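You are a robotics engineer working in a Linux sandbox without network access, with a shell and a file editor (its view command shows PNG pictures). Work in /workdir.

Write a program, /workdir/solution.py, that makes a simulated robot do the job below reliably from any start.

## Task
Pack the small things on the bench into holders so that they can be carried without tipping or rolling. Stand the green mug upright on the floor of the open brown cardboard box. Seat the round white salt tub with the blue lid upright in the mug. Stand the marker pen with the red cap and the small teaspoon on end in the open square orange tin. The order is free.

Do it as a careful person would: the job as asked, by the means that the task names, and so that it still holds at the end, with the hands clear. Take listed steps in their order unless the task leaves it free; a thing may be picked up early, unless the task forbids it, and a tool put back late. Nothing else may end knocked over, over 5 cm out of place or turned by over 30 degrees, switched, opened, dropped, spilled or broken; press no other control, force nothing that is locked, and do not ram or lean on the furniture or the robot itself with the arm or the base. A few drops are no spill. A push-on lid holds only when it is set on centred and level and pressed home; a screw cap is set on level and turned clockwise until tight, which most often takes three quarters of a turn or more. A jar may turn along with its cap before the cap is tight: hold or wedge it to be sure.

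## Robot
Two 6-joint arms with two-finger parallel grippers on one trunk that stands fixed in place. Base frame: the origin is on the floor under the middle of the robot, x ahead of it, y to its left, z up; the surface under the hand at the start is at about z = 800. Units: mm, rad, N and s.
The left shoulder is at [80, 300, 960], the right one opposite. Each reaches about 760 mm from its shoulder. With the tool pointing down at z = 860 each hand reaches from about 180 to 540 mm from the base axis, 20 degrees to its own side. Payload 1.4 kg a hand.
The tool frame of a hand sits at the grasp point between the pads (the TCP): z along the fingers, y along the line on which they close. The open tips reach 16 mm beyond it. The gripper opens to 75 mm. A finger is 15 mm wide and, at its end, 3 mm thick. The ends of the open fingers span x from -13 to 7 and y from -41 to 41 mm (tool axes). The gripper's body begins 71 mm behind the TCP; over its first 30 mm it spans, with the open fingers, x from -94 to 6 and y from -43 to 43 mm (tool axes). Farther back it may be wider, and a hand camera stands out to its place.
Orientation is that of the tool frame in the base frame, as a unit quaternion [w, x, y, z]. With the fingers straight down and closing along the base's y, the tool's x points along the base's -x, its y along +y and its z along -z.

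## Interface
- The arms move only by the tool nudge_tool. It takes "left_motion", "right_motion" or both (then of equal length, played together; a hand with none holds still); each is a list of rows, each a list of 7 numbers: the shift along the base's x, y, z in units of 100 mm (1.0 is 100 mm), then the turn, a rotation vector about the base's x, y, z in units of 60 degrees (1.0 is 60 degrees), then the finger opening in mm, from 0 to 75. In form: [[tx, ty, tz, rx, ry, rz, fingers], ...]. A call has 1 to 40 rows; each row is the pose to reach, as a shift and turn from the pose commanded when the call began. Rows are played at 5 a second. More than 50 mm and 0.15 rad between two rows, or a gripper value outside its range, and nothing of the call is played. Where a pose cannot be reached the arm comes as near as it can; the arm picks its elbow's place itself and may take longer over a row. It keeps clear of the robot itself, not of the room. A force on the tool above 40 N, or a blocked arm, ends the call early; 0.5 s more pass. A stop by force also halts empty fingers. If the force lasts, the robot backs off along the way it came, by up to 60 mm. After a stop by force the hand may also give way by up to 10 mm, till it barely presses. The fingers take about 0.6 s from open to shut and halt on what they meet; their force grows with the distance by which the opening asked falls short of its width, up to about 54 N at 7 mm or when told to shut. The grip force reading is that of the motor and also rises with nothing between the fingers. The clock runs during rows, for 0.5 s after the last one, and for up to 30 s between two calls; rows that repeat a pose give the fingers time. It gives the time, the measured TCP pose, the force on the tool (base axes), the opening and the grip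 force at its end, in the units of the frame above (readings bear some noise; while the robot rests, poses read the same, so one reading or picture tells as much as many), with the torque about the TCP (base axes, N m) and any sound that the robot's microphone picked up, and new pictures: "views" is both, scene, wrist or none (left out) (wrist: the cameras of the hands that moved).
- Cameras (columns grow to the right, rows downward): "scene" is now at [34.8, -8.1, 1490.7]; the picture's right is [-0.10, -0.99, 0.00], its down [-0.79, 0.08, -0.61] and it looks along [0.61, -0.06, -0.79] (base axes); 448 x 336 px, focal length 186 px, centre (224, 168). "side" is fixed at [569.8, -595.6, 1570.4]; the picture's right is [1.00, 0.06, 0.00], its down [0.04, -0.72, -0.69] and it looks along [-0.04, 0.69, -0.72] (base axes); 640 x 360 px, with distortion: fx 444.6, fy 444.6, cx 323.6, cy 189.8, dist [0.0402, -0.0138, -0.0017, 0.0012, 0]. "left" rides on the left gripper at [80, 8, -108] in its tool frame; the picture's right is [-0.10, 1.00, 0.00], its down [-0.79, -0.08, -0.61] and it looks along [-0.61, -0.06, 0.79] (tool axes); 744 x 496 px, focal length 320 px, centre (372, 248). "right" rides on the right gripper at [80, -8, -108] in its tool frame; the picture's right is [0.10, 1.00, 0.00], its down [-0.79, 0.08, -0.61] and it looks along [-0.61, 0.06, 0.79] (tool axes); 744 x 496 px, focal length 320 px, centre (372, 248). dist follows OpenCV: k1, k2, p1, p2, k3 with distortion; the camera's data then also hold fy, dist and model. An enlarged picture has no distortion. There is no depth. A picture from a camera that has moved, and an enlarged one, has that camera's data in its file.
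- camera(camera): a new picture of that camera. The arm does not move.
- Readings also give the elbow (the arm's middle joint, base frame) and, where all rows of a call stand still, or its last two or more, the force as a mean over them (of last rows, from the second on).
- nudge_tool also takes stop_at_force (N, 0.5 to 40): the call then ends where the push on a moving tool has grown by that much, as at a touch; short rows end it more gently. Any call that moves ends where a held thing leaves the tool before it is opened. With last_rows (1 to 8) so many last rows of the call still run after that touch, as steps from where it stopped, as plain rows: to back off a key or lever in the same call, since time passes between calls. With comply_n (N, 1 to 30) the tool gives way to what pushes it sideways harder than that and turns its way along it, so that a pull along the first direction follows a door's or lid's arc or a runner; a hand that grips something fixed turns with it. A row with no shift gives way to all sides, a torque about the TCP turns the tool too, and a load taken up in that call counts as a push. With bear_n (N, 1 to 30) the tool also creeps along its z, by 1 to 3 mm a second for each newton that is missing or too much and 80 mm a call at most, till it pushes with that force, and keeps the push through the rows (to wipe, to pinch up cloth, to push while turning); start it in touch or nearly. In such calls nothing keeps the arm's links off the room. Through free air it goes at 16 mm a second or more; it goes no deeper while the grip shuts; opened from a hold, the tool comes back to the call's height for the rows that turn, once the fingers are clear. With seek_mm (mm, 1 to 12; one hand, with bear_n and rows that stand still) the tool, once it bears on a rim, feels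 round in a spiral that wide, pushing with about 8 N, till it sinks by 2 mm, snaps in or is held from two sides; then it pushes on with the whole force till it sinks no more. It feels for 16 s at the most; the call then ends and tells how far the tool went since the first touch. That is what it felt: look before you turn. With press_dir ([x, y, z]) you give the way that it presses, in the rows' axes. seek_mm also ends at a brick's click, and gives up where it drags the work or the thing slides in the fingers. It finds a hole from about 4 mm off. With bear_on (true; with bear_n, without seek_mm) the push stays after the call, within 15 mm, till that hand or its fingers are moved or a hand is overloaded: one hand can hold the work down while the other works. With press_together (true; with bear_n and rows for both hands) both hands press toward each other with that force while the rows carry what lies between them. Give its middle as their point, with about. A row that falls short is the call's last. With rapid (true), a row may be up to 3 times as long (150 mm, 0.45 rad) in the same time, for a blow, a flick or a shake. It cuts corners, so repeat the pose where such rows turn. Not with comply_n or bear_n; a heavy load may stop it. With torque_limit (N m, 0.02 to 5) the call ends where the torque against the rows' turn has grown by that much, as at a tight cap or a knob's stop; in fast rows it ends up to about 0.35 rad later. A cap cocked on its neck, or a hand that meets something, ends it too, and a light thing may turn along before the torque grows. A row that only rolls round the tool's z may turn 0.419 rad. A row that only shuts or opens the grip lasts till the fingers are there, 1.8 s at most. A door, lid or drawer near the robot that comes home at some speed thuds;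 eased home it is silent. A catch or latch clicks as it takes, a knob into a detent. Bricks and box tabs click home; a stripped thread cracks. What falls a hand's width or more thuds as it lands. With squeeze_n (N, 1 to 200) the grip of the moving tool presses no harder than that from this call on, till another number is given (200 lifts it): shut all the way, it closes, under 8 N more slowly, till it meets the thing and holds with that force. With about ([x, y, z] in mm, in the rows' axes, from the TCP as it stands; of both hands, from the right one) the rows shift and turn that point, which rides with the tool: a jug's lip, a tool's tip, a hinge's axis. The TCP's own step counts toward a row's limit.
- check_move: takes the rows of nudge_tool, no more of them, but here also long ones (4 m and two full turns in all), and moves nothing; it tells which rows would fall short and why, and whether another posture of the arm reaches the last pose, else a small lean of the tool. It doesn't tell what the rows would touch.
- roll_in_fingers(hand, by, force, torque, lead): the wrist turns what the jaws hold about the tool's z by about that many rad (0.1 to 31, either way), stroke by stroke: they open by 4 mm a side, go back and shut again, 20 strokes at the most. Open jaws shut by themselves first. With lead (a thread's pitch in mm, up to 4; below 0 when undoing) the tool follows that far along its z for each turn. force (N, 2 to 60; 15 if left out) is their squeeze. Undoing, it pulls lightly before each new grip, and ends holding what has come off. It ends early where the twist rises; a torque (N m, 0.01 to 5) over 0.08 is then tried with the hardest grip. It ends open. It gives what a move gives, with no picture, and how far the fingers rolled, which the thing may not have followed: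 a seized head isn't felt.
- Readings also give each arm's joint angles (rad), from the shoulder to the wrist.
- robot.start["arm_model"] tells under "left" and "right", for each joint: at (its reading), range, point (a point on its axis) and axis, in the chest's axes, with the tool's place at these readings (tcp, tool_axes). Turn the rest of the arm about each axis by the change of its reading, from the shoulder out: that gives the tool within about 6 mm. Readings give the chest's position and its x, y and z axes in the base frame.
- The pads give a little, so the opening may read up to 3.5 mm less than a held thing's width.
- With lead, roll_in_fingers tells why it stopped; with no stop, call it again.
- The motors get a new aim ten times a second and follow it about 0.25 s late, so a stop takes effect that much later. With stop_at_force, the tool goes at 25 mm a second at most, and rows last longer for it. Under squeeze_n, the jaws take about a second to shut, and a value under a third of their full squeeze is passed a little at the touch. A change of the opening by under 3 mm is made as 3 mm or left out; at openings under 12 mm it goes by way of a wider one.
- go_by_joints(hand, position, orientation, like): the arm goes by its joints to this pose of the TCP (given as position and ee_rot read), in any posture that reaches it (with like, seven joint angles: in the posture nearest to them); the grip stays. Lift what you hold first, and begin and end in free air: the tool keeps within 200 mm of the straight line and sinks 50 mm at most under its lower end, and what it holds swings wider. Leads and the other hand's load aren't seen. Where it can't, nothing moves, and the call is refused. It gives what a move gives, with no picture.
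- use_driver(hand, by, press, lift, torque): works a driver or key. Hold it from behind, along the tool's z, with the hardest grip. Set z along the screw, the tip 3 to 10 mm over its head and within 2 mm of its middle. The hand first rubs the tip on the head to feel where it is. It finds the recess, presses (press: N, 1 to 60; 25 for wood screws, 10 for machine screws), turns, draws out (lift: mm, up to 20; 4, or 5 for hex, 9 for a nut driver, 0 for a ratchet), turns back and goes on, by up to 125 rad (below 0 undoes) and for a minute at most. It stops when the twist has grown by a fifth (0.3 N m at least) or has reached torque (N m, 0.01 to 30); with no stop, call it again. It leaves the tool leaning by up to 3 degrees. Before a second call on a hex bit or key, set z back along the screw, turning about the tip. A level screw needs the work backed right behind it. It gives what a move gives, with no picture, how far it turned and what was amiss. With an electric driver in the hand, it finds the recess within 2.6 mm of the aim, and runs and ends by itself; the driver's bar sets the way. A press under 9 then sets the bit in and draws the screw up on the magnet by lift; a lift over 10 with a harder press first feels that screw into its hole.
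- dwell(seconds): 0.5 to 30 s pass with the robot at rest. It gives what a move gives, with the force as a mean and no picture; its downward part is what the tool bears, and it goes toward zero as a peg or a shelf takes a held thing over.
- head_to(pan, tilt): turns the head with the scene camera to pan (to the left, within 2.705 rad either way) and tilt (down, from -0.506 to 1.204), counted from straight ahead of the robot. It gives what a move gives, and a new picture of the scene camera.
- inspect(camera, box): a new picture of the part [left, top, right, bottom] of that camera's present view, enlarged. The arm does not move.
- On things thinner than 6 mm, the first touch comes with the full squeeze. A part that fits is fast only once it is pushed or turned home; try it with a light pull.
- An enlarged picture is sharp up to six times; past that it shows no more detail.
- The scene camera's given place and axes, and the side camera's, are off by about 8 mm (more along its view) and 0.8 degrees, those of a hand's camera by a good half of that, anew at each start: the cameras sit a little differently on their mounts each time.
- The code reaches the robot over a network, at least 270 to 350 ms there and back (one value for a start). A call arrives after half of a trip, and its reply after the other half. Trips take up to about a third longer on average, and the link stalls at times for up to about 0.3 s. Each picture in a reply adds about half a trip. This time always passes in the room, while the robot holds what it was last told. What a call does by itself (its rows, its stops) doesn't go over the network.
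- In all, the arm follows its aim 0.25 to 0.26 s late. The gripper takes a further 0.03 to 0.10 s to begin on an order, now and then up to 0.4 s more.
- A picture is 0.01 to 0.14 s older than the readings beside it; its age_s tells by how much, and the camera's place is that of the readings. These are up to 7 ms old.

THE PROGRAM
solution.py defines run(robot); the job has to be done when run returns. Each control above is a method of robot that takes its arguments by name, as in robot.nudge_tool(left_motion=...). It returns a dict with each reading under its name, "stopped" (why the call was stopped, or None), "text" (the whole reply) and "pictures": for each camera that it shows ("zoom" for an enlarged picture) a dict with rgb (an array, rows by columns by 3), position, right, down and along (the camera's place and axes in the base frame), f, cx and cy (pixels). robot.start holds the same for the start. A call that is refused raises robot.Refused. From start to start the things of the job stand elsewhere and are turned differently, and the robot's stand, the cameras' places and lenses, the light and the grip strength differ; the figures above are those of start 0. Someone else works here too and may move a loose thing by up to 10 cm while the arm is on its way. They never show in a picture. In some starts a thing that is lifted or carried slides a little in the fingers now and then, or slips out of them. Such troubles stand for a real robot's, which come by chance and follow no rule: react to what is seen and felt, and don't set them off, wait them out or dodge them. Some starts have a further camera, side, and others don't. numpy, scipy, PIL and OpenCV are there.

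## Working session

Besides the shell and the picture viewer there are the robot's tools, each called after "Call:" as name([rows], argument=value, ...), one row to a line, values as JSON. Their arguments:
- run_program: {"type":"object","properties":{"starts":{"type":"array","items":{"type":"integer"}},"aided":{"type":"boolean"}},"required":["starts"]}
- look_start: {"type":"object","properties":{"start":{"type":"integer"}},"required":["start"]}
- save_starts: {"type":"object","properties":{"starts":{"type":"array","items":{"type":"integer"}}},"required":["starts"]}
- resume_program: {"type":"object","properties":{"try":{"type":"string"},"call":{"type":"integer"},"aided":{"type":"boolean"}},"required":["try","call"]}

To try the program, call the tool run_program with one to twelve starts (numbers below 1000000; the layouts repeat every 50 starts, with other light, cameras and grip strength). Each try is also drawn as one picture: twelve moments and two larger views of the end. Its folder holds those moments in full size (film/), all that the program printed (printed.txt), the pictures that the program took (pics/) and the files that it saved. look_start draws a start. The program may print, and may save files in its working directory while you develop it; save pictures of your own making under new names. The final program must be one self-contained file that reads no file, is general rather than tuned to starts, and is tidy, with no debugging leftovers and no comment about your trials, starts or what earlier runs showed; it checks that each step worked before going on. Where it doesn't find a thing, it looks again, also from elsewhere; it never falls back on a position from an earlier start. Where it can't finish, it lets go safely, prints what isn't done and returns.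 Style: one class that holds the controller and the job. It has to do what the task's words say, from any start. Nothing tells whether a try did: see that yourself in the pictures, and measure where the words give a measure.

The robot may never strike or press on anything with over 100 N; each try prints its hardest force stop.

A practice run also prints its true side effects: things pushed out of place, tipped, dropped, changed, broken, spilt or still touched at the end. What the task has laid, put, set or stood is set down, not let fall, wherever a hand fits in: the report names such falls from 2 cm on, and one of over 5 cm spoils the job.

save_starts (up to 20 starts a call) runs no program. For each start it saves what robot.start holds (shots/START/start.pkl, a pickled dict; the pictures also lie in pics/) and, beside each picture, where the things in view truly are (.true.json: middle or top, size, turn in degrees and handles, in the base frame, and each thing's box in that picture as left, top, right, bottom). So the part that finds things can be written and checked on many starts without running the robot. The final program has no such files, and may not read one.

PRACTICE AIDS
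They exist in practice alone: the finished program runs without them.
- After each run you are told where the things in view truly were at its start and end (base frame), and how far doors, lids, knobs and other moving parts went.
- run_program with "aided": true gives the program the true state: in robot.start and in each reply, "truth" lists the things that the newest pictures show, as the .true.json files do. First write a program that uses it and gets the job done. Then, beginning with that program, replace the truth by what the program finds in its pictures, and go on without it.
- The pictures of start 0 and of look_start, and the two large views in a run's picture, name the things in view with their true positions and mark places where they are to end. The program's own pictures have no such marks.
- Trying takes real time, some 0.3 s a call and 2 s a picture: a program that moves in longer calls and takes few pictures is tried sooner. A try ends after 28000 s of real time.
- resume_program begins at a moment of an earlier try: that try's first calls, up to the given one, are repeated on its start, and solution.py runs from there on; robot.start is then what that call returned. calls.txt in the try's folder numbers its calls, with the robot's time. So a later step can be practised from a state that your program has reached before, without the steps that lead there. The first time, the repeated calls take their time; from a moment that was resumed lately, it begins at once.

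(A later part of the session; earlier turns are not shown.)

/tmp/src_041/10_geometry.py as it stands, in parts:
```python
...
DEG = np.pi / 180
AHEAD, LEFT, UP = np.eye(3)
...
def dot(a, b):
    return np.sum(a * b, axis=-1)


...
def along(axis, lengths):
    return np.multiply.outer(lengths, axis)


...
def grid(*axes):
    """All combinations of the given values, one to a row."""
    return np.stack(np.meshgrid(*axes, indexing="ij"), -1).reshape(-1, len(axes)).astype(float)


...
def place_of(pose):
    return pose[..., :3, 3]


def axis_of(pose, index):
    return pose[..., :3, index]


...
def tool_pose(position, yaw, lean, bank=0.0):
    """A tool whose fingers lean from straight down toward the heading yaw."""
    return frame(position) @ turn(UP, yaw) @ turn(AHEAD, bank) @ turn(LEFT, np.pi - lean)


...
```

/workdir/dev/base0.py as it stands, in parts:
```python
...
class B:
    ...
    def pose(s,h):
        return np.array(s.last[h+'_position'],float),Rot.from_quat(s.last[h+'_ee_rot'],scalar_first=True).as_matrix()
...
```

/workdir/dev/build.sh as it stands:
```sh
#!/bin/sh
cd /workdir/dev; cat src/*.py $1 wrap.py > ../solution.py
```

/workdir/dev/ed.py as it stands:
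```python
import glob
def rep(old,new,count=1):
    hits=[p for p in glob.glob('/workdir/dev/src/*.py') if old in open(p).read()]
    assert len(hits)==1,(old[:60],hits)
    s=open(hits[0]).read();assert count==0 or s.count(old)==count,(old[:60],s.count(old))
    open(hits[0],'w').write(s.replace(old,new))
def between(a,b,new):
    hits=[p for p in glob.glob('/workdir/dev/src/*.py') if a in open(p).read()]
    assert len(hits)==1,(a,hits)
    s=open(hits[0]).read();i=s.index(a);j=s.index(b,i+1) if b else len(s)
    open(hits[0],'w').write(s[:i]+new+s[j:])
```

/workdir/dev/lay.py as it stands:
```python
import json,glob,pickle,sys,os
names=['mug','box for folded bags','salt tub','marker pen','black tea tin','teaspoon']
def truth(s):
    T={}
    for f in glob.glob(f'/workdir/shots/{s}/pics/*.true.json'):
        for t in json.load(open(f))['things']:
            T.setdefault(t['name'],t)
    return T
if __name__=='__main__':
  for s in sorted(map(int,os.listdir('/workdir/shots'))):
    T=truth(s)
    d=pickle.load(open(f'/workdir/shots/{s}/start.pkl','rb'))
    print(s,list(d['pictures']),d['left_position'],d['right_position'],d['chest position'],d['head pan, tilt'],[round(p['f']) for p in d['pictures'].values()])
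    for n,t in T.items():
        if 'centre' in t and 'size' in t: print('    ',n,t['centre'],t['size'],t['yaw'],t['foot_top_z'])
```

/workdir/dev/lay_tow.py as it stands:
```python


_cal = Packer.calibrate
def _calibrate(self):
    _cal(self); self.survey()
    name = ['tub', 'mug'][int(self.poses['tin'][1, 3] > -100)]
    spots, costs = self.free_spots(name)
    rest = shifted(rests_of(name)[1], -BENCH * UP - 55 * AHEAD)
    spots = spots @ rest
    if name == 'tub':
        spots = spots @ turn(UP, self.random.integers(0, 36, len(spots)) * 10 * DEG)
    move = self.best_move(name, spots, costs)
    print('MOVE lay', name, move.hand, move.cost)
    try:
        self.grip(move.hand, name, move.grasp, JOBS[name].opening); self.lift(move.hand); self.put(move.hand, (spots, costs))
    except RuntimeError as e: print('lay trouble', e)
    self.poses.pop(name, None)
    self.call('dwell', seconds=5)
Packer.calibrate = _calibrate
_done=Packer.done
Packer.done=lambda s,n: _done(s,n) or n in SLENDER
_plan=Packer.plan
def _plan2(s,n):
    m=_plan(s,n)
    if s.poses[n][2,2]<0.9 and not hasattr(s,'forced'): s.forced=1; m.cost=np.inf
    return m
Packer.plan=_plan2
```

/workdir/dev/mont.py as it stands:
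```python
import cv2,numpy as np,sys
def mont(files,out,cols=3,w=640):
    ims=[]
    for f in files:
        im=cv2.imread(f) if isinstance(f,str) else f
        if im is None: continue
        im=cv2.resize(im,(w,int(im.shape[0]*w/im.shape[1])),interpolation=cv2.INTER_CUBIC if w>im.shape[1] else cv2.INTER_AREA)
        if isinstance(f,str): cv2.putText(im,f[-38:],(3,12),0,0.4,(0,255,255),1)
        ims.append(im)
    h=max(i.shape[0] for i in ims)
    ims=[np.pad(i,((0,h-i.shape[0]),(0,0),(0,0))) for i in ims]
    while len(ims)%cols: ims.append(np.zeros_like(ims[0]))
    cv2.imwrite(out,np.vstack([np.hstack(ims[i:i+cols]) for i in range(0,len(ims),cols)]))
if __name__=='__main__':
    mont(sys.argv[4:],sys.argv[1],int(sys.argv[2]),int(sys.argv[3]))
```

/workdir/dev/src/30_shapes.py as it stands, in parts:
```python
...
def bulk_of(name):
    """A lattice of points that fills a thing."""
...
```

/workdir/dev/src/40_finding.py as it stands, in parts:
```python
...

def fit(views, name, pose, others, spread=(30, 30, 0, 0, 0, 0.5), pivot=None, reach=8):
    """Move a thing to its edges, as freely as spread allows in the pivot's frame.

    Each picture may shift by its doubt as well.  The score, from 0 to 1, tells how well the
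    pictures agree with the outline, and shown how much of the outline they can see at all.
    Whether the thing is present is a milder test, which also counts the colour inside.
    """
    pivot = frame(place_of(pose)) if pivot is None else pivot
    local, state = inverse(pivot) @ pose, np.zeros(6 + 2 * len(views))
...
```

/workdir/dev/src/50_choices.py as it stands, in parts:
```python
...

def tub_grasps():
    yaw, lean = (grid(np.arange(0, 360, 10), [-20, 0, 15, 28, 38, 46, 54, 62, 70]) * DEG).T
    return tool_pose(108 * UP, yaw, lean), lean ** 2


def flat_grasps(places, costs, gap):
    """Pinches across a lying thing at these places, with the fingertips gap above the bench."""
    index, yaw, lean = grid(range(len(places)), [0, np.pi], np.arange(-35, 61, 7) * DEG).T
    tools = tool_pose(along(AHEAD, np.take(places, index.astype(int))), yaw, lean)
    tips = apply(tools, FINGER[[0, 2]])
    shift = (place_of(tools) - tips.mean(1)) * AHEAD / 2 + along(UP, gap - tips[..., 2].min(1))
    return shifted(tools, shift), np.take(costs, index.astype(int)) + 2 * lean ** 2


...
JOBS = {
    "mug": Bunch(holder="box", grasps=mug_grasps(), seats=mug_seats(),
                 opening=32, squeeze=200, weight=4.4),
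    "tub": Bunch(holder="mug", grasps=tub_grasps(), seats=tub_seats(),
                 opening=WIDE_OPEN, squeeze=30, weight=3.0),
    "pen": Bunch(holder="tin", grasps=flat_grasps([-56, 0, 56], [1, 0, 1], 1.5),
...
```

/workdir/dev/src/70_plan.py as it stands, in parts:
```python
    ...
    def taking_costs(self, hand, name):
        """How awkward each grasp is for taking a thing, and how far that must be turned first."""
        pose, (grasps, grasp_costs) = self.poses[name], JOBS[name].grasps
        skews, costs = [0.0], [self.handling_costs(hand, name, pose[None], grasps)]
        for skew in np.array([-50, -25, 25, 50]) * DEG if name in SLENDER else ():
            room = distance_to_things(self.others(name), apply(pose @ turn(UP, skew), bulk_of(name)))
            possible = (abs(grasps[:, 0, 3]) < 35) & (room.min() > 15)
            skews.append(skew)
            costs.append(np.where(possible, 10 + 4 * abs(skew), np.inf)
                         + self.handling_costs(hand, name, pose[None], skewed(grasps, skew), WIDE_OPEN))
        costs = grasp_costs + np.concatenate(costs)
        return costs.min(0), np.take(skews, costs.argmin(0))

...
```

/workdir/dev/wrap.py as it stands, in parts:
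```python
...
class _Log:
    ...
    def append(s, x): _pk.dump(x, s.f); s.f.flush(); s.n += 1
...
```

```bash
cd /workdir/dev && for s in 206 209 211 212; do echo == $s; grep "^MOVE\|^TOW\|Trouble\|trouble\|Trying\|^!!\|packed\|Not done" ../runs/045_start$s/out.txt | cut -c1-130 | head -16; done; grep -A400 "^TOW" ../runs/045_start209/out.txt | grep "^MOVE\|hand\|locate tub\|Tr\|unloaded\|holder" | cut -c1-130 | head -40; python mont.py /tmp/m.png 3 500 $(ls ../runs/045_start209/*held_scene.jpg | tail -4) $(ls ../runs/045_start209/*survey_scene.jpg | tail -1) $(ls ../runs/045_start209/*survey_left.jpg | tail -1)
```

```text
== 206
MOVE lay tub left 3.594085332246528
MOVE mug left 0.7  [15.  32.9 86.6] -40/50/0 call 130
TOW tub right 28.1 [-5.2  1.1 25. ] 96/52/-12 [ 59.4 -31.1   0.   -0.    0.  -29.8] call 195
MOVE tub left 6.3  [  0.   0. 108.] 67/-20/-10 call 242
Trying again: the tub is caught on its way down.
Trying again: the tub does not show in the hand.
Trouble: the tub is caught on its way down.
MOVE tub left 6.7  [  0.   0. 108.] 82/-20/-10 call 356
Trying again: the tub is caught on its way down.
All is packed.
== 209
MOVE lay tub left 4.138749585696951
!! 106 None ["left hand out of reach, approached as far as the arm can: row 1 (row 1: the arm can't take that pose from this postu
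MOVE mug left 0.0  [-35.4  10.9  88.4] -43/28/0 call 131
TOW tub left 38.8 [-5.9  1.2 25. ] -67/-0/12 [ 36.8 -36.2   0.    0.   -0.  -29.8] call 192
MOVE tub left 6.4  [  0.   0. 108.] 84/-20/0 call 230
Trying again: the tub cannot be set down as it is held.
Trying again: the tub cannot be set down as it is held.
Trouble: the tub cannot be set down as it is held.
!! 268 None ['left hand out of reach, approached as far as the arm can: row 5 (row 5: joint 4 at its end (1 is at the shoulder); s
MOVE tub left 6.4  [  0.   0. 108.] 87/-20/0 call 279
Trying again: the tub is caught on its way down.
!! 320 stopped in row 7 (left hand): the held thing left the tool; the commanded pose is now the measured one []
Trouble: the left arm was stopped (stopped in row 7 (left hand): the held thing left the tool; the commanded pose is now the measu
Trouble: the tub is nowhere to be seen.
Trouble: the tub is nowhere to be seen.
Trouble: the tub is nowhere to be seen.
== 211
MOVE lay tub left 3.6720150203201194
!! 79 stopped in row 5 (left hand): the held thing left the tool; the commanded pose is now the measured one []
lay trouble the left arm was stopped (stopped in row 5 (left hand): the held thing left the tool; the commanded pose is now the me
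MOVE mug left 0.8  [-21.   29.4  86.6] -17/50/0 call 103
MOVE tub left 5.7  [  0.   0. 108.] 3/70/0 call 166
!! 187 stopped in row 5 (left hand): the held thing left the tool; the commanded pose is now the measured one []
Trouble: the left arm was stopped (stopped in row 5 (left hand): the held thing left the tool; the commanded pose is now the measu
MOVE tub left 5.7  [  0.   0. 108.] 3/70/0 call 210
All is packed.
== 212
MOVE lay tub right 5.328976071598849
!! 116 None ['right hand out of reach, approached as far as the arm can: row 7 (row 7: joint 4 at its end (1 is at the shoulder); 
MOVE mug left 0.1  [-36.6  -2.   87.8] -32/40/0 call 138
TOW tub left 5.7 [-7.  -1.5 75. ] -77/13/12 [26.  36.7  0.   0.   0.   0. ] call 199
MOVE tub right 15.9 relay [  0.   0. 108.] -76/-36/10 call 238
!! 290 None ["right hand out of reach, approached as far as the arm can: row 1 (row 1: the arm can't take that pose from this post
Trying again: the tub is caught on its way down.
MOVE tub left 7.6  [  0.   0. 108.] -64/62/0 call 325
!! 375 None ["left hand out of reach, approached as far as the arm can: row 1 (row 1: the arm can't take that pose from this postu
All is packed.
  unloaded [388.5 293.5 834.7]
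  locate tub [(array([386.5, 267.6, 829. ]), 84, np.float64(0.81), np.float64(2.01))]
MOVE tub left 6.4  [  0.   0. 108.] 84/-20/0 call 230
  in hand [-7.7 -0.1 -1.1 -0.5 -5.6  1.5] 0.54 0.74 [np.float64(0.51)] 56.2
Trying again: the tub cannot be set down as it is held.
  in hand [ -0.5  -0.6   1.3  -0.1 -10.4   0.3] 0.33 0.72 [np.float64(0.56)] 56.0
Trying again: the tub cannot be set down as it is held.
  in hand [  0.6  -0.8   4.7   0.1 -11.2   0.1] 0.44 0.73 [np.float64(0.67)] 55.9
Trouble: the tub cannot be set down as it is held.
  unloaded [394.6 371.7 832.4]
!! 268 None ['left hand out of reach, approached as far as the arm can: row 5 (row 5: joint 4 at its end (1 is at the shoulder); s
  locate tub [(array([388.8, 260.2, 829. ]), 87, np.float64(0.78), np.float64(2.0))]
MOVE tub left 6.4  [  0.   0. 108.] 87/-20/0 call 279
  in hand [  3.3  -0.5   3.1  -1.1 -11.9   2.3] 0.63 1.0 [np.float64(0.53)] 56.0
  holder [ 0.2 -0.1  0.   0.   0.   1.6] 0.9 [np.float64(0.74), np.float64(0.52)] [array([-0., -0.]), array([-0.1,  1.6])]
  in hand [-1.6 -0.7  0.2  0.5  0.5 -0.8] 0.1 0.73 [np.float64(0.48), np.float64(0.49), np.float64(0.51)] 54.0
Trying again: the tub is caught on its way down.
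!! 320 stopped in row 7 (left hand): the held thing left the tool; the commanded pose is now the measured one []
Trouble: the left arm was stopped (stopped in row 7 (left hand): the held thing left the tool; the commanded pose is now the measu
  locate tub [(array([214.1, 555.9, 800. ]), -2, np.float64(0.17), np.float64(1.8)), (array([621.4, 248.7, 800. ]), 0, np.float64(
  locate tub [(array([523.9, 235.5, 811. ]), -106, np.float64(0.07), np.float64(1.49)), (array([524.5, 235.8, 811. ]), -52, np.flo
  locate tub [(array([600.4, 262.5, 829. ]), 15, np.float64(0.31), np.float64(1.54)), (array([598.2, 279.1, 829. ]), 5, np.float64
  locate tub [(array([499.8, 238.5, 800. ]), 3, np.float64(0.35), np.float64(1.54)), (array([684.1,  77.9, 829. ]), -27, np.float6
  locate tub [(array([211.4, -18.5, 829. ]), 91, np.float64(0.19), np.float64(2.36)), (array([204.6, 201.3, 829. ]), -86, np.float
  locate tub [(array([504.3, 237.5, 800. ]), -5, np.float64(0.56), np.float64(0.49))]
  locate tub [(array([527.1, 226.9, 811. ]), -81, np.float64(0.13), np.float64(0.36)), (array([527.2, 226.9, 811. ]), -106, np.flo
  locate tub [(array([712.2, 148.7, 829. ]), 167, np.float64(0.59), np.float64(0.18)), (array([504.3, 237.5, 800. ]), -5, np.float
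  locate tub []
  locate tub [(array([523.6, 241.4, 811. ]), -56, np.float64(0.08), np.float64(0.24)), (array([520.6, 240.7, 811. ]), 70, np.float
  locate tub [(array([838., 125., 829.]), 74, np.float64(0.2), np.float64(0.87)), (array([701.9, 261.6, 829. ]), -179, np.float64(
  locate tub [(array([662.1, 214.9, 800. ]), -3, np.float64(0.35), np.float64(0.52))]
  locate tub [(array([519.8, 237.9, 811. ]), -156, np.float64(0.0), np.float64(0.13)), (array([519.8, 237.9, 811. ]), 104, np.floa
  locate tub [(array([662.1, 214.9, 800. ]), -3, np.float64(0.35), np.float64(0.52)), (array([735.2, 107.6, 829. ]), -17, np.float
  locate tub []
  locate tub [(array([519.8, 237.9, 811. ]), -31, np.float64(0.0), np.float64(0.0)), (array([519.8, 237.9, 811. ]), -6, np.float64
  locate tub [(array([920.5, 235.7, 829. ]), 134, np.float64(0.29), np.float64(0.87)), (array([908.4, 225.5, 829. ]), 127, np.floa
  locate tub []
  locate tub [(array([519.8, 237.9, 811. ]), -31, np.float64(0.0), np.float64(0.0)), (array([519.8, 237.9, 811. ]), -6, np.float64
  locate tub []
  locate tub []
```

View /tmp/m.png

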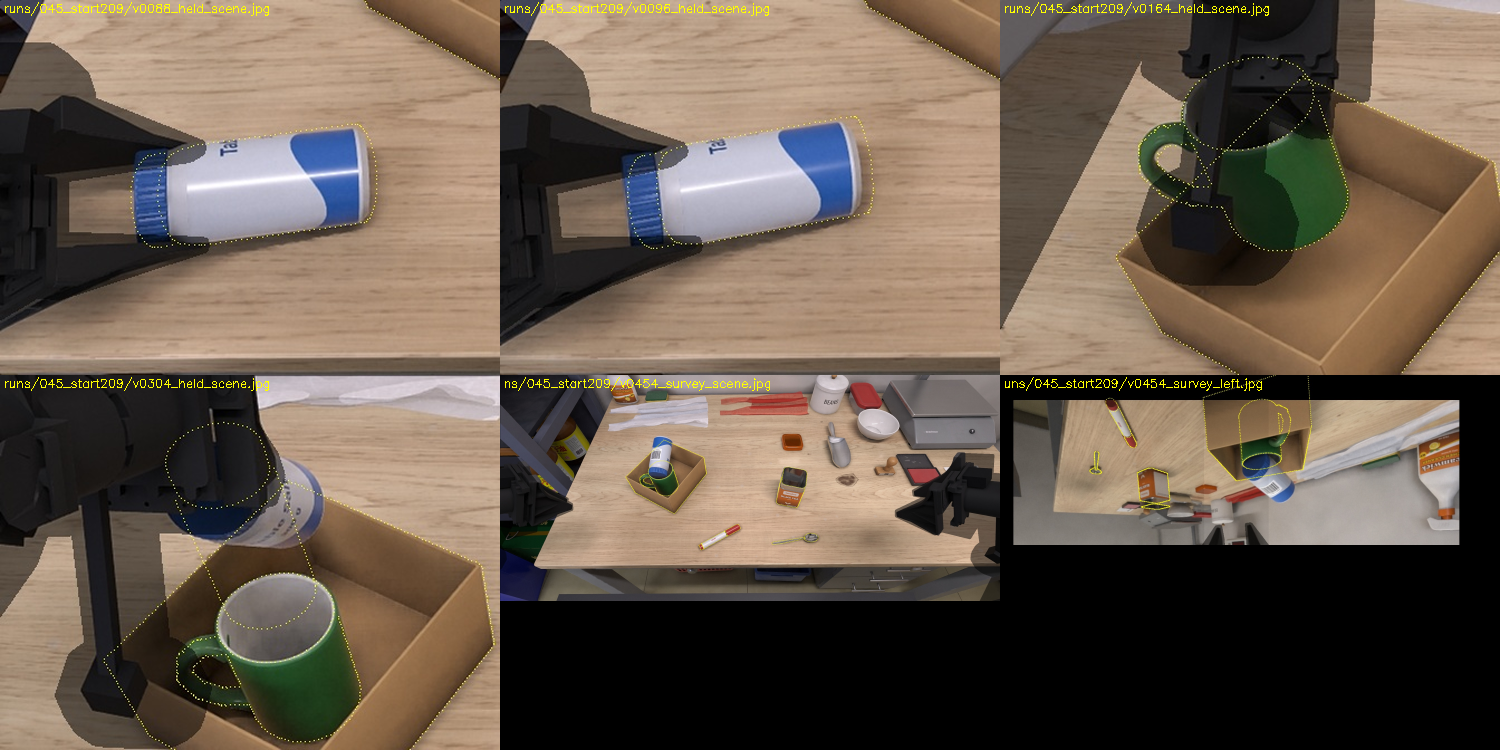

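```bash
cd /workdir/dev && sed -n 135,140p src/40_finding.py; python - <<'E'
import glob,re,collections,numpy as np
R=collections.defaultdict(list)
for f in sorted(glob.glob('/workdir/runs/0*/out.txt')):
    n=int(f.split('/')[3][:3])
    if n<35: continue
    cur=None
    for l in open(f):
        if l.startswith('MOVE') and l.split()[1] in('mug','tub','pen','spoon'): cur=l.split()[1]
        elif l.startswith(('MOVE lay')): cur=None
        elif l.startswith('TOW'): cur=None
        m=re.match(r'  (in hand|take look) \[.*?\] ([\d.-]+) ([\d.-]+) (.*)',l)
        if m and cur: R[cur,m[1],min(m[4].count('float64'),2)].append((float(m[2]),float(m[3]),f.split('/')[3].replace('start','')))
for k,v in sorted(R.items()):
    low=sorted(x for x in v if x[0]<0.5)
    print(k,len(v),len(low),' '.join('%.2f/%.2f@%s'%x for x in sorted(low,key=lambda x:x[0]+x[1])[:16]))
E
```

```text
    return Bunch(pose=pose, views=moved, evidence=evidence_of(traces), score=score,
                 traces=traces, filled=filled.sum() / (len(filled) + 1e-9),  #DBG
                 shown=sum(one.share for one in traces),
                 present=score + filled.sum() / (len(filled) + 1e-9) > (0.5 if name == "spoon" else 0.8))


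('mug', 'in hand', 1) 47 1 0.42/0.65@039_123
('mug', 'in hand', 2) 49 0 
('mug', 'take look', 0) 194 3 0.02/0.09@041_177 0.04/0.38@037_115 0.37/1.00@037_117
('pen', 'in hand', 1) 32 0 
('pen', 'in hand', 2) 31 5 0.39/0.62@039_150 0.47/0.93@037_118 0.48/0.95@037_115 0.48/0.95@041_184 0.49/0.95@039_124
('pen', 'take look', 0) 136 3 0.00/0.00@037_110 0.00/0.03@041_184 0.07/0.15@037_117
('spoon', 'in hand', 1) 52 7 0.01/0.02@037_116 0.01/0.25@037_116 0.13/0.16@037_116 0.02/0.37@037_116 0.00/0.50@037_116 0.36/0.92@035_104 0.36/0.94@041_184
('spoon', 'in hand', 2) 44 29 0.00/1.00@035_104 0.00/1.00@036_104 0.00/1.00@037_108 0.00/1.00@037_109 0.00/1.00@037_110 0.00/1.00@037_111 0.00/1.00@037_114 0.00/1.00@037_115 0.00/1.00@037_116 0.00/1.00@037_117 0.00/1.00@037_118 0.00/1.00@039_119 0.00/1.00@039_121 0.00/1.00@039_122 0.00/1.00@039_123 0.00/1.00@039_124
('spoon', 'take look', 0) 250 19 0.00/0.00@035_104 0.00/0.00@039_121 0.13/0.23@039_126 0.28/0.23@036_104 0.32/0.23@035_104 0.28/0.30@036_104 0.31/0.28@039_126 0.36/0.39@035_104 0.41/0.39@036_104 0.43/0.41@035_104 0.44/0.40@039_126 0.43/0.43@035_104 0.43/0.47@035_104 0.49/0.49@035_104 0.33/0.94@041_184 0.37/0.95@041_184
('tub', 'in hand', 1) 43 5 0.18/0.87@045_206 0.33/0.72@045_209 0.17/0.90@045_206 0.36/0.81@045_212 0.44/0.73@045_209
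('tub', 'in hand', 2) 45 35 0.12/0.65@045_206 0.10/0.73@045_209 0.13/0.70@045_206 0.13/0.71@045_206 0.17/0.85@045_206 0.25/0.92@037_110 0.27/0.92@039_166 0.22/1.00@044_201 0.23/1.00@039_126 0.25/1.00@039_123 0.26/0.99@045_211 0.34/0.95@045_212 0.30/1.00@037_116 0.31/1.00@037_115 0.32/1.00@041_152 0.32/1.00@041_184
('tub', 'take look', 0) 160 5 0.43/1.00@039_123 0.48/0.95@039_123 0.46/1.00@037_114 0.48/1.00@037_114 0.49/0.99@037_117
```

```bash
cd /workdir/dev && python - <<'E'
from ed import *
rep('''> (0.5 if name == "spoon" else 0.8))''','''> LEAST_PRESENCE.get(name, 0.8))''')
rep('''def fit(views, name, pose, others,''','''LEAST_PRESENCE = {"spoon": 0.5, "tub": 1.0}


def fit(views, name, pose, others,''')
between('def tub_grasps','def flat_grasps','''def tub_grasps():
    """Pinches under the lid, which fit into the mug, and nearer the middle, which bear a lying tub."""
    yaw, lean, height = (grid(np.r_[:360:10], [-20, 0, 15, 28, 38, 46, 54, 62, 70], [108, 74])
                         * [DEG, DEG, 1]).T
    return tool_pose(along(UP, height), yaw, lean), lean ** 2 + 3 * (height < 100)


''')
rep('''        costs = grasp_costs + np.concatenate(costs)
''','''        levers = bulk_of(name).mean(0) - place_of(grasps)
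        twist = JOBS[name].weight * dot(np.cross(levers, pose[2, :3]), axis_of(grasps, 1))
        costs = grasp_costs + (twist / JOBS[name].squeeze) ** 2 + np.concatenate(costs)
''')
E
./build.sh; python plantest.py mug,tub 0 1 4 6 9 11 12 16; ./build.sh lay_tow.py
```

```text
 0 | mug (tow -7 [-97. -41.] r 67 r38 s37) R16 66 s29 > L3 58 s55 | tub L6 70 s29 2s
 1 | mug L1 50 s37 | tub L6 70 s29 1s
 4 | mug (tow -7 [-99. -34.] r 62 r38 s36) R14 66 s42 > L0 40 s65 | tub L6 70 s45 2s
 6 | mug L1 50 s48 | tub R6 70 s53 1s
 9 | mug L0 28 s50 | tub L7 54 s31 1s
11 | mug L1 50 s37 | tub L6 70 s48 1s
12 | mug L0 40 s54 | tub L7 62 s29 1s
16 | mug L2 58 s38 | tub L7 54 s40 1s
```

Call:
run_program(starts=[206,209,201,212])

```text
start 206: the program ran to its end; ended at 453 s after 331 calls; force stops 0; side effects: none; picture: runs/046_start206/film.png
truly, at the start (base frame, mm): mug middle [529.0, -71.0, 847.0], turned 176.0 degrees; bag box top [541.0, 161.0, 804.0], turned -1.0 degrees; salt tub middle [399.0, 206.0, 861.0], turned 179.0 degrees; marker pen middle [324.0, -137.0, 809.0], turned 116.0 degrees; black tea tin middle [533.0, -201.0, 856.0], turned -4.0 degrees; teaspoon middle [289.0, -346.0, 807.0], turned -77.0 degrees; box for folded bags middle [541.0, 161.0, 845.0], turned -1.0 degrees; lid middle [730.0, -280.0, 809.0], turned -90.0 degrees; flour scoop middle [710.0, -445.0, 821.0], turned 0.0 degrees; rubber stamp middle [580.0, -590.0, 839.0], turned -90.0 degrees; left packing bench drawer middle [573.0, 88.0, 672.0], slid to 0.0 (shut 0.0, open 620.0); right packing bench drawer middle [573.0, -628.0, 672.0], slid to 0.0 (shut 0.0, open 620.0)
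truly, at the end (base frame, mm): mug middle [543.0, 194.0, 851.0], turned -168.0 degrees; bag box top [541.0, 161.0, 804.0], turned -1.0 degrees; salt tub middle [562.0, 198.0, 872.0], turned -178.0 degrees; marker pen middle [324.0, -137.0, 809.0], turned 116.0 degrees; black tea tin middle [533.0, -201.0, 856.0], turned -4.0 degrees; teaspoon middle [289.0, -346.0, 807.0], turned -77.0 degrees; box for folded bags middle [541.0, 161.0, 845.0], turned -1.0 degrees; rubber stamp middle [580.0, -590.0, 839.0], turned -90.0 degrees
truly, parts that move: left packing bench drawer slides from 0 (shut) to 620 (open) mm: 0 at the start, 0 to 0 on the way, 0 at the end; right packing bench drawer slides from 0 (shut) to 620 (open) mm: 0 at the start, 0 to 0 on the way, 0 at the end; price checker switch turns from -7 (shut) to 7 (open) degrees: -7 at the start, -7 to -7 on the way, -7 at the end

start 209: the program ran to its end; ended at 454 s after 331 calls; force stops 0; side effects: none; picture: runs/046_start209/film.png
truly, at the start (base frame, mm): mug middle [483.0, 4.0, 847.0], turned 72.0 degrees; bag box top [538.0, 223.0, 804.0], turned 60.0 degrees; salt tub middle [328.0, 185.0, 861.0], turned -29.0 degrees; marker pen middle [331.0, 44.0, 809.0], turned -60.0 degrees; black tea tin middle [476.0, -180.0, 856.0], turned -104.0 degrees; teaspoon middle [321.0, -181.0, 807.0], turned -84.0 degrees; box for folded bags middle [538.0, 223.0, 845.0], turned 60.0 degrees; rubber stamp middle [580.0, -540.0, 839.0], turned -90.0 degrees; left packing bench drawer middle [573.0, 138.0, 672.0], slid to 0.0 (shut 0.0, open 620.0); flour scoop middle [710.0, -395.0, 821.0], turned 0.0 degrees; lid middle [730.0, -230.0, 809.0], turned -90.0 degrees; ink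 pad middle [590.0, -670.0, 808.0], turned -90.0 degrees
truly, at the end (base frame, mm): mug middle [525.0, 250.0, 851.0], turned 89.0 degrees; bag box top [538.0, 223.0, 804.0], turned 60.0 degrees; salt tub middle [528.0, 233.0, 872.0], turned 10.0 degrees; marker pen middle [331.0, 44.0, 809.0], turned -60.0 degrees; black tea tin middle [476.0, -180.0, 856.0], turned -104.0 degrees; teaspoon middle [321.0, -181.0, 807.0], turned -84.0 degrees; box for folded bags middle [538.0, 223.0, 845.0], turned 60.0 degrees; rubber stamp middle [580.0, -540.0, 839.0], turned -90.0 degrees
truly, parts that move: left packing bench drawer slides from 0 (shut) to 620 (open) mm: 0 at the start, 0 to 0 on the way, 0 at the end; price checker switch turns from -7 (shut) to 7 (open) degrees: -7 at the start, -7 to -7 on the way, -7 at the end

start 201: the program ran to its end; ended at 453 s after 344 calls; force stops 0; side effects: none; picture: runs/046_start201/film.png
truly, at the start (base frame, mm): mug middle [590.0, -24.0, 847.0], turned 139.0 degrees; bag box top [579.0, 283.0, 804.0], turned -167.0 degrees; salt tub middle [409.0, 190.0, 861.0], turned 130.0 degrees; marker pen middle [407.0, 55.0, 809.0], turned -137.0 degrees; black tea tin middle [479.0, -209.0, 856.0], turned 165.0 degrees; teaspoon middle [368.0, -256.0, 807.0], turned 116.0 degrees; box for folded bags middle [579.0, 283.0, 845.0], turned -167.0 degrees; rubber stamp middle [580.0, -540.0, 839.0], turned -90.0 degrees; left packing bench drawer middle [573.0, 138.0, 672.0], slid to 0.0 (shut 0.0, open 620.0); flour scoop middle [710.0, -395.0, 821.0], turned 0.0 degrees; lid middle [730.0, -230.0, 809.0], turned -90.0 degrees; ink pad middle [590.0, -670.0, 808.0], turned -90.0 degrees
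truly, at the end (base frame, mm): mug middle [580.0, 286.0, 851.0], turned 178.0 degrees; bag box top [579.0, 283.0, 804.0], turned -167.0 degrees; salt tub middle [601.0, 285.0, 872.0], turned 161.0 degrees; marker pen middle [407.0, 55.0, 809.0], turned -137.0 degrees; black tea tin middle [479.0, -209.0, 856.0], turned 165.0 degrees; teaspoon middle [368.0, -256.0, 807.0], turned 116.0 degrees; box for folded bags middle [579.0, 283.0, 845.0], turned -167.0 degrees; rubber stamp middle [580.0, -540.0, 839.0], turned -90.0 degrees
truly, parts that move: left packing bench drawer slides from 0 (shut) to 620 (open) mm: 0 at the start, 0 to 0 on the way, 0 at the end; price checker switch turns from -7 (shut) to 7 (open) degrees: -7 at the start, -7 to -7 on the way, -7 at the end

start 212: the program ran to its end; ended at 476 s after 368 calls; force stops 0; side effects: none; picture: runs/046_start212/film.png
truly, at the start (base frame, mm): mug middle [603.0, 105.0, 847.0], turned 63.0 degrees; bag box top [547.0, 287.0, 804.0], turned -1.0 degrees; salt tub middle [353.0, 156.0, 861.0], turned -31.0 degrees; marker pen middle [368.0, -55.0, 809.0], turned -65.0 degrees; black tea tin middle [532.0, -234.0, 856.0], turned -69.0 degrees; teaspoon middle [394.0, -176.0, 807.0], turned -1.0 degrees; box for folded bags middle [547.0, 287.0, 845.0], turned -1.0 degrees; rubber stamp middle [630.0, -540.0, 839.0], turned -90.0 degrees; left packing bench drawer middle [623.0, 138.0, 672.0], slid to 0.0 (shut 0.0, open 620.0); flour scoop middle [760.0, -395.0, 821.0], turned 0.0 degrees; lid middle [780.0, -230.0, 809.0], turned -90.0 degrees; right packing bench drawer middle [623.0, -578.0, 672.0], slid to 0.0 (shut 0.0, open 620.0); ink pad middle [640.0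, -670.0, 808.0], turned -90.0 degrees
truly, at the end (base frame, mm): mug middle [583.0, 303.0, 851.0], turned 72.0 degrees; bag box top [547.0, 287.0, 804.0], turned -2.0 degrees; salt tub middle [582.0, 288.0, 872.0], turned -28.0 degrees; marker pen middle [368.0, -55.0, 809.0], turned -65.0 degrees; black tea tin middle [450.0, -280.0, 856.0], turned -70.0 degrees; teaspoon middle [394.0, -176.0, 807.0], turned -1.0 degrees; box for folded bags middle [547.0, 287.0, 845.0], turned -2.0 degrees; rubber stamp middle [630.0, -540.0, 839.0], turned -90.0 degrees
truly, parts that move: left packing bench drawer slides from 0 (shut) to 620 (open) mm: 0 at the start, 0 to 0 on the way, 0 at the end; right packing bench drawer slides from 0 (shut) to 620 (open) mm: 0 at the start, 0 to 0 on the way, 0 at the end
```

```bash
cd /workdir/dev && for s in 206 209 201 212; do echo == $s; grep "^MOVE\|^TOW\|Trouble\|trouble\|Trying\|packed\|Not done" ../runs/046_start$s/out.txt | cut -c1-100 | head -16; done
```

```text
== 206
MOVE lay tub left 3.7828521044357215
MOVE mug left 1.0  [15.  32.9 86.6] -40/50/0 call 120
TOW tub left 31.0 [-6.  0. 75.] 61/0/0 [ 63.1 -46.3   0.   -0.    0.   29.8] call 191
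MOVE tub left 18.6 relay [ 0.  0. 74.] 90/-36/0 call 227
MOVE tub left 5.8  [  0.   0. 108.] -40/70/0 call 277
All is packed.
== 209
MOVE lay tub left 4.685550206236973
MOVE mug left 0.1  [-36.8   4.6  88.4] -33/28/0 call 128
TOW tub left 40.5 [-6.  0. 25.] 74/-0/0 [ 56.8 -31.6   0.    0.    0.    0. ] call 188
MOVE tub left 26.0 relay [ 0.  0. 74.] -106/-36/10 call 232
MOVE tub left 7.1  [  0.   0. 108.] -7/54/0 call 281
All is packed.
== 201
MOVE lay tub left 3.1261139964568487
MOVE mug left 1.5  [-3.4 36.  86.6] -46/50/0 call 129
TOW tub left 32.2 [-6.  0. 75.] -60/0/0 [ 69.7 -73.6   0.    0.    0.  -29.8] call 191
MOVE tub left 20.3 relay [ 0.  0. 74.] -90/-28/10 call 227
MOVE tub left 5.8  [  0.   0. 108.] -39/70/0 call 282
All is packed.
== 212
MOVE lay tub right 4.7250814828756456
MOVE mug left 0.1  [-35.7  -8.3  87.8] -22/40/0 call 144
TOW tub left 6.1 [-7.  -1.5 75. ] -75/13/12 [26.3 36.5  0.   0.   0.   0. ] call 205
MOVE tub right 20.6 relay [ 0.  0. 74.] -75/-36/10 call 243
MOVE tub left 7.1  [  0.   0. 108.] -35/54/0 call 301
All is packed.
```

```bash
cd /workdir/dev && sed -n 126,230p src/10_geometry.py; cat src/20_views.py; sed -n 1,60p src/40_finding.py; sed -n 142,175p src/40_finding.py
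```

```text
# -------------------------------------------------------------------------------------- arms

UPPER_ARM, FOREARM, WRIST_LINK = 264.0, 252.2, 74.0
FOREARM_BEND = np.arctan2(60, 245)
WRIST = np.array([[-44.0, 0.0, -166.3]])
STIFFNESS = np.array([80e3, 80e3, 80e3, 10e3, 10e3, 10e3])


def arm_base(hand):
    return np.array([60.0, 300.0 * SIDE[hand], 960.0])


def solve_arm(hand, tool):
    """The six joints for tool poses; slack is roughly the room left to a limit, in mm."""
    base, wrist = arm_base(hand), apply(tool, WRIST)[..., 0, :]
    fingers = axis_of(tool, 2)
    swing = bearing(wrist - base)
    out, across = heading(swing), heading(swing + np.pi / 2)
    pitch = wrap(np.arctan2(-fingers[..., 2], dot(fingers, out)) - 1) + 1
    link = out * np.cos(pitch)[..., None] - along(UP, np.sin(pitch))
    shoulder, knuckle = base + 20 * out, wrist - WRIST_LINK * link
    span = norm(knuckle - shoulder)

    def corner(a, b, opposite):
        return np.arccos(np.clip((a * a + b * b - opposite ** 2) / (2 * a * b), -1, 1))

    lift = (np.arctan2(dot(knuckle - shoulder, out), (knuckle - shoulder)[..., 2])
            - corner(UPPER_ARM, span, FOREARM))
    fold = np.pi + FOREARM_BEND - corner(UPPER_ARM, FOREARM, span)
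    nod = pitch - lift - fold + np.pi / 2
    wag = np.arcsin(np.clip(dot(fingers, across), -1, 1))
    roll = np.arctan2(dot(axis_of(tool, 0), across), dot(axis_of(tool, 1), across))
    elbow = shoulder + UPPER_ARM * (out * np.sin(lift)[..., None] + along(UP, np.cos(lift)))
    room = np.min([1.32 - abs(swing), 1.3 + lift, 2.95 - fold, 1.536 - abs(nod),
                   1.35 - abs(wag), 2.04 - abs(roll)], axis=0)
    return Bunch(
        angles=np.stack([swing, lift, fold, nod, wag, roll], -1),
        points=np.stack([base + 0 * out, shoulder, elbow, knuckle, wrist, wrist], -2),
        axes=np.stack([UP + 0 * out, across, across, across, np.cross(link, across), fingers], -2),
        slack=np.minimum(UPPER_ARM + FOREARM - span, 150 * room))


def pose_of_joints(hand, angles):
    swing, lift, fold, nod, wag, roll = np.moveaxis(angles, -1, 0)
    return (frame(arm_base(hand)) @ turn(UP, swing) @ frame(20 * AHEAD)
            @ turn(LEFT, lift) @ frame(UPPER_ARM * UP)
            @ turn(LEFT, fold - FOREARM_BEND) @ frame(FOREARM * UP)
            @ turn(LEFT, nod + FOREARM_BEND) @ frame(WRIST_LINK * UP)
            @ turn(AHEAD, -wag) @ turn(UP, roll) @ frame(-WRIST[0]))


def within_reach(hand, tools, slack=3.0):
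    """Tool poses, drawn in just so far that the elbow keeps a bend."""
    points = solve_arm(hand, tools).points
    span = points[..., 3, :] - points[..., 1, :]
    excess = np.maximum(norm(span) + slack - UPPER_ARM - FOREARM, 0)
    return shifted(tools, -unit(span) * excess[..., None])


def bracing(hand, tool, weight, centre):
    """The step to add to a command so that the soft joints hold a weight at this tool pose."""
    arm = solve_arm(hand, tool)
    turns = dot(np.cross(apply(tool, centre) - arm.points, weight * UP), arm.axes) / STIFFNESS
    return step_to(pose_of_joints(hand, arm.angles + turns), pose_of_joints(hand, arm.angles))


def error_terms(hand, tool, load):
    """How each likely fault of an arm would move the tool: (..., 6, faults), and its joints."""
    arm, tip = solve_arm(hand, tool), place_of(tool)[..., None, :]

    def turning(axes, points):
        return np.concatenate([np.cross(axes, tip - points), axes], -1)

    def sliding(axes):
        return np.concatenate([axes, 0 * axes], -1)

    def torque(weight, point):
        return dot(np.cross(point - arm.points, -weight * UP), arm.axes) / 1000

    gravity = (torque(10, arm.points[..., 2:3, :]) * [1, 1, 0, 0, 0, 0]
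               + torque(10, arm.points[..., 3:4, :]) * [1, 1, 1, 0, 0, 0]
               + torque(8, apply(tool, WRIST * [1, 1, 0.66])) + torque(load, tip))
    joints, own = turning(arm.axes, arm.points), np.swapaxes(tool[..., :3, :3], -1, -2)
    fixed = np.broadcast_to(np.eye(3), own.shape)
    terms = [joints * DEG * (gravity * [0, 0.15, 0.2, 0.8, 0.5, 0])[..., None],
             joints * DEG * np.array([1, 1, 1.5, 4, 3, 2])[:, None],
             sliding(own) * 5, turning(own, tip) * 0.5 * DEG,
             sliding(fixed) * 15, turning(fixed, arm_base(hand)) * DEG]
    return np.swapaxes(np.concatenate(terms, -2), -1, -2), arm.angles


def likeness(angles, others):
    """How much of the error that no listed fault explains two postures share."""
    distance = norm(angles[..., None, :] - others) ** 2
    return np.exp(-distance / 0.7) + 0.2 * np.exp(-distance / 0.04)


UNEXPLAINED = np.array([1.3, 1.3, 1.3, 0.2 * DEG, 0.2 * DEG, 0.2 * DEG]) ** 2


# ---------------------------------------------------------------------------------- pictures

MAP_CORNER = np.array([170.0, -640.0, BENCH])
MAP_SHAPE = (820, 1240)


def camera_pose(picture):
    axes = np.array([picture["right"], picture["down"], picture["along"]], float).T
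    return frame(picture["position"], Rotation.from_matrix(axes).as_matrix())


def make_view(camera, picture):
    rgb = np.asarray(picture["rgb"], np.float32)
    return Bunch(camera=camera, rgb=rgb, pose=camera_pose(picture), f=picture["f"],
                 centre=np.array([picture["cx"], picture["cy"]]) - 0.5,
                 seen=np.ones(rgb.shape[:2], np.float32), wood=None, colours={}, doubt=1.2)


def project(view, points, pose=None):
    pose = view.pose if pose is None else pose
    local = (points - place_of(pose)) @ pose[:3, :3]
    return local[..., :2] / np.maximum(local[..., 2:], 1.0) * view.f + view.centre


def sight_lines(view, pixels):
    """Directions of pixels in the camera's own frame."""
    slopes = (np.asarray(pixels, float) - view.centre) / view.f
    return np.concatenate([slopes, np.ones_like(slopes[..., :1])], -1)


def meet_level(pose, lines, level=BENCH):
    rays = lines @ pose[:3, :3].T
    return place_of(pose) + rays * (level - pose[2, 3]) / np.minimum(rays[..., 2:], -1e-3)


def sample(image, pixels):
    """Image values at an (n, m, 2) array of pixels; zero outside."""
    return cv2.remap(image, np.clip(pixels, -9, 9999).astype(np.float32), None, cv2.INTER_LINEAR)


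def blur(image, sigma):
    return cv2.GaussianBlur(image, (0, 0), sigma)


def blur_within(image, mask, sigma):
    return blur(image * mask, sigma) / (blur(mask, sigma) + 1e-4)


def shades(rgb):
    """Log red over green, log green over blue, and log brightness."""
    logs = np.log(rgb + 6)
    return np.stack([logs[..., 0] - logs[..., 1], logs[..., 1] - logs[..., 2],
                     np.log(rgb.mean(-1) + 6)], -1)


def wood_shade(views):
    """The shades of the bare bench as one camera renders it."""
    core = grid(np.arange(360, 800, 8), np.arange(-400, 400, 8), [BENCH])[None]
    found = np.concatenate([shades(sample(blur(v.rgb, 1.5) * v.seen[..., None],
                                          project(v, core)))[0] for v in views])
    found = found[(found[:, 0] > 0.02) & (found[:, 1] > 0.02)]
    return np.median(found[found[:, 2] > np.percentile(found[:, 2], 30)], axis=0)


def map_points(rows=slice(None), columns=slice(None)):
    x, y = np.meshgrid(np.arange(MAP_SHAPE[0])[rows], np.arange(MAP_SHAPE[1])[columns],
                       indexing="ij")
    return MAP_CORNER + np.stack([x, y, 0 * x], -1)


def grain(view, points, usable=True):
    """The wood grain at bench points, evened to unit contrast, and where it shows."""
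    pixels = project(view, points)
    rgb = sample(blur(view.rgb, 0.5), pixels)
    tone = shades(blur(rgb, 1.5)) - view.wood
    bare = (usable & (sample(view.seen, pixels) > 0.99) & (abs(tone[..., 0]) < 0.07)
            & (abs(tone[..., 1] + 0.02) < 0.15) & (tone[..., 2] > -0.8))
    bare = cv2.erode(bare.astype(np.float32), np.ones((5, 5)))
    grey = np.log(rgb.mean(-1) + 6)
    fine = (blur_within(grey, bare, 0.8) - blur_within(grey, bare, 2.5)) * bare
    return fine / (np.sqrt(blur_within(fine * fine, bare, 6)) + 0.002), bare


def match_grain(view, bench_map, reach, spacing):
    """Pixels of a hand picture and the bench points whose grain they show."""
    half, eye = 18, place_of(view.pose)
    radius = min(2.6 * (eye[2] - BENCH), 420) * min(view.f / 320, 1.8)
    low = np.maximum(eye[:2] - MAP_CORNER[:2] - radius, 0).astype(int)
    points = map_points(*(slice(at, at + max(int(2 * radius), 50)) for at in low))
    pattern, bare = grain(view, points, norm(points[..., :2] - eye[:2]) < radius)
    cover = cv2.blur(bare, (2 * half + 1,) * 2)[half:-half:spacing, half:-half:spacing]
    padded = np.pad(bench_map, reach)
    seen, found = [], []
    for i, j in np.argwhere(cover > 0.6) * spacing:
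        size, (a, b) = 2 * half + 1, low + (i, j)
        score = cv2.matchTemplate(padded[a:a + size + 2 * reach, b:b + size + 2 * reach],
                                  pattern[i:i + size, j:j + size], cv2.TM_CCORR) / size ** 2
        u, v = np.unravel_index(score.argmax(), score.shape)
        if min(u, v) > 0 and max(u, v) < 2 * reach and score[u, v] > 0.13:
            before, after = score[[u - 1, u], [v, v - 1]], score[[u + 1, u], [v, v + 1]]
            peak = (u, v) + (before - after) / (2 * (before + after - 2 * score[u, v]) - 1e-9)
            seen.append(points[i + half, j + half])
            found.append(seen[-1] + np.append(peak - reach, 0))
    return project(view, np.reshape(seen, (-1, 3))), np.reshape(found, (-1, 3))


def register(view, bench_map, reach):
    """Match a hand picture to the map from its rough pose: (pixels, bench points) or None."""
    view = Bunch(**vars(view))
    lens = np.array([[view.f, 0, view.centre[0]], [0, view.f, view.centre[1]], [0, 0, 1]])
    spacing = int(np.clip((view.pose[2, 3] - BENCH) / 12, 9, 22))
    for reach, tolerance in ((reach, 2.5), (7, 1.5), (4, 1.0)):
        pixels, points = match_grain(view, bench_map, reach, spacing)
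        if len(pixels) < 25:
            return None
        agree = cv2.findHomography(pixels, points[:, :2], cv2.RANSAC, tolerance)[1][:, 0] > 0
        if agree.sum() < 15:
            return None
        pixels, points, start = pixels[agree], points[agree], inverse(view.pose)
        vector, shift = cv2.solvePnPRefineLM(points, pixels, lens, None,
                                             cv2.Rodrigues(start[:3, :3])[0], start[:3, 3:].copy())
        view.pose = inverse(frame(shift[:, 0], spin(vector[:, 0])))
    return (pixels, points) if agree.mean() > 0.7 and len(pixels) >= 30 else None


def slopes_of(function, steps):
    """A function's value at zero and its derivatives there."""
    value = function(0 * steps)
    return value, np.stack([(function(step) - value) / step.sum() for step in np.diag(steps)], -1)


def find_fingertip(grey, guess):
    """The middle of a finger's last few rows of pixels; the finger is dark and points up."""
    left, top = np.round(guess).astype(int) - 40
    window = cv2.resize(blur(grey[top:top + 80, left:left + 80], 0.6), None, fx=4, fy=4)
    level = (np.percentile(window, 3) + np.median(window)) / 2
    _, labels, stats, _ = cv2.connectedComponentsWithStats((window < level).astype(np.uint8))
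    finger = 1 + np.argmax(stats[1:, cv2.CC_STAT_AREA])
    rows, columns = np.nonzero(labels[:stats[finger, cv2.CC_STAT_TOP] + 24] == finger)
    return np.array([left + (columns.mean() - 1.5) / 4, top + (rows.mean() - 1.5) / 4])


# ---------------------------------------------------------------------------- finding things

COLOURS = {"wood": (0, 0), "card": (0.075, 0.095), "orange": (0.38, 0.42), "red": (0.62, -0.17),
           "green": (-0.24, 0.13), "blue": (-0.36, -0.56), "grey": (-0.115, -0.19)}
GRADES = {"dark": (0, 0, -1), "brown": (3, 9, -1)}
EDGE = np.array([[1, 2, 3, 4, 0, -4, -3, -2, -1]]) / 10


def colour_at(view, colours, pixels):
    """How dark or brown pixels are against the wood, or how far they have one of the named colours."""
    maps = view.colours
    if not maps:
        known = np.array(list(COLOURS.values()), np.float32)
        maps["tone"] = np.array([shades(row) - view.wood for row in blur(view.rgb, 0.9)])
        maps["nearest"] = np.array([np.argmax(row[:, :2] @ known.T - dot(known, known) / 2, -1)
                                    for row in maps["tone"]], np.uint8)
    if colours not in maps and colours in GRADES:
        maps[colours] = np.uint8(100 * np.clip(0.4 + maps["tone"] @ np.float32(GRADES[colours]), 0, 2.3))
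    elif colours not in maps:
        wanted = np.uint8(100 * np.isin(list(COLOURS), colours.split()))
        maps[colours] = blur(wanted[maps["nearest"]], 0.8)
    return sample(maps[colours], pixels).astype(np.float32) / 100


def outline(view, name, pose):
    """Where colour edges of a thing should show: (colours, points, outward pixel directions)."""
    hulls, edges = [], []
    mirroring = name == "spoon" and abs(pose[2, 2]) < 0.9
    for colours, points in THINGS[name].parts:
        is_mouth, points = np.ptp(points[:, 2]) == 0, apply(pose, points)
        if is_mouth and unit(place_of(view.pose) - points.mean(0)) @ axis_of(pose, 2) < 0.04:
            continue
        pixels = project(view, points)
        order = cv2.convexHull(pixels.astype(np.float32), returnPoints=False)[:, 0]
        order = np.append(order, order[0])
        normals = unit(np.diff(pixels[order], axis=0))[:, ::-1] * [1, -1]
        hulls.append(Bunch(colours=" ".join(COLOURS) if mirroring else colours, corners=points[order], normals=normals,
                           offsets=dot(normals, pixels[order[1:]]),
                           depth=norm(points.mean(0) - place_of(view.pose))))
    for hull in hulls:
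        lengths = np.append(0, np.cumsum(norm(np.diff(hull.corners, axis=0)) + 1e-6))
        at = np.interp(np.arange(0, lengths[-1], 3.0), lengths, np.arange(len(lengths)))
        side = at.astype(int)
        points = hull.corners[side] + np.diff(hull.corners, axis=0)[side] * (at - side)[:, None]
        pixels, normals = project(view, points), hull.normals[side]
        shown = np.ones(len(points), bool)
        for other in hulls:
            alike = other.colours == hull.colours
            if other is not hull and (alike or other.depth < hull.depth):
                probes = pixels + normals * view.f / hull.depth * (1.5 if alike else -3)
                shown &= np.max(probes @ other.normals.T - other.offsets, axis=1) > 0
        if shown.any():
            edges.append((hull.colours, points[shown], normals[shown]))
    return edges


def trace(view, name, pose, others, reach):
    """Look across a thing's expected outline, up to reach mm each way, for its true edges."""
    edges = outline(view, name, pose)
    colours = np.concatenate([[colours] * len(points) for colours, points, _ in edges])


def search(view, name, rest):
    """Likely poses, by one picture, of a thing that rests in the given way anywhere on the bench."""
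    thing, guesses = THINGS[name], []
    colours, key = thing.parts[1 if name == "mug" and rest[2, 2] < 0.9 else 0]
    middle = apply(rest, key).mean(0)
    spots = map_points()[::3, ::3] + (middle[2] - BENCH) * UP
    plan = colour_at(view, colours, project(view, spots)) * sample(view.seen, project(view, spots))
    blobs = blur(plan, thing.blob / 5) - blur(plan, thing.blob / 2)
    peaks = (blobs == cv2.dilate(blobs, np.ones((7, 7)))) & (blobs > 0.1)
    wobble = grid(*[np.linspace(-0.4, 0.4, 5) * thing.blob] * 2, [0])
    yaws = turn(UP, np.arange(0, 360 / thing.symmetry if rest[2, 2] > 0.9 else 360, 5) * DEG)

    def contrast(pose):
        gap, steps = 0.2 * thing.blob * view.f / norm(place_of(pose - view.pose)), []
        for kind, points, normals in outline(view, name, pose):
            pixels = project(view, points + wobble[:, None])
            steps.append(colour_at(view, kind, pixels - gap * normals)
                         - colour_at(view, kind, pixels + gap * normals))
        return np.clip(np.concatenate(steps, axis=1), 0, 1).mean(1)

    for spot in spots[peaks][np.argsort(-blobs[peaks])[:thing.rivals]]:
        poses = frame(spot) @ yaws @ shifted(rest, -middle)
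        table = np.array([contrast(pose) for pose in poses])
        scores, poses = table.max(1), shifted(poses, wobble[table.argmax(1)])
        best = (scores >= np.roll(scores, 1)) & (scores >= np.roll(scores, -1)) & (scores > 0.2)
        guesses += zip(scores[best], poses[best])
    return [pose for _, pose in sorted(guesses, key=lambda guess: -guess[0])[:4]]
```

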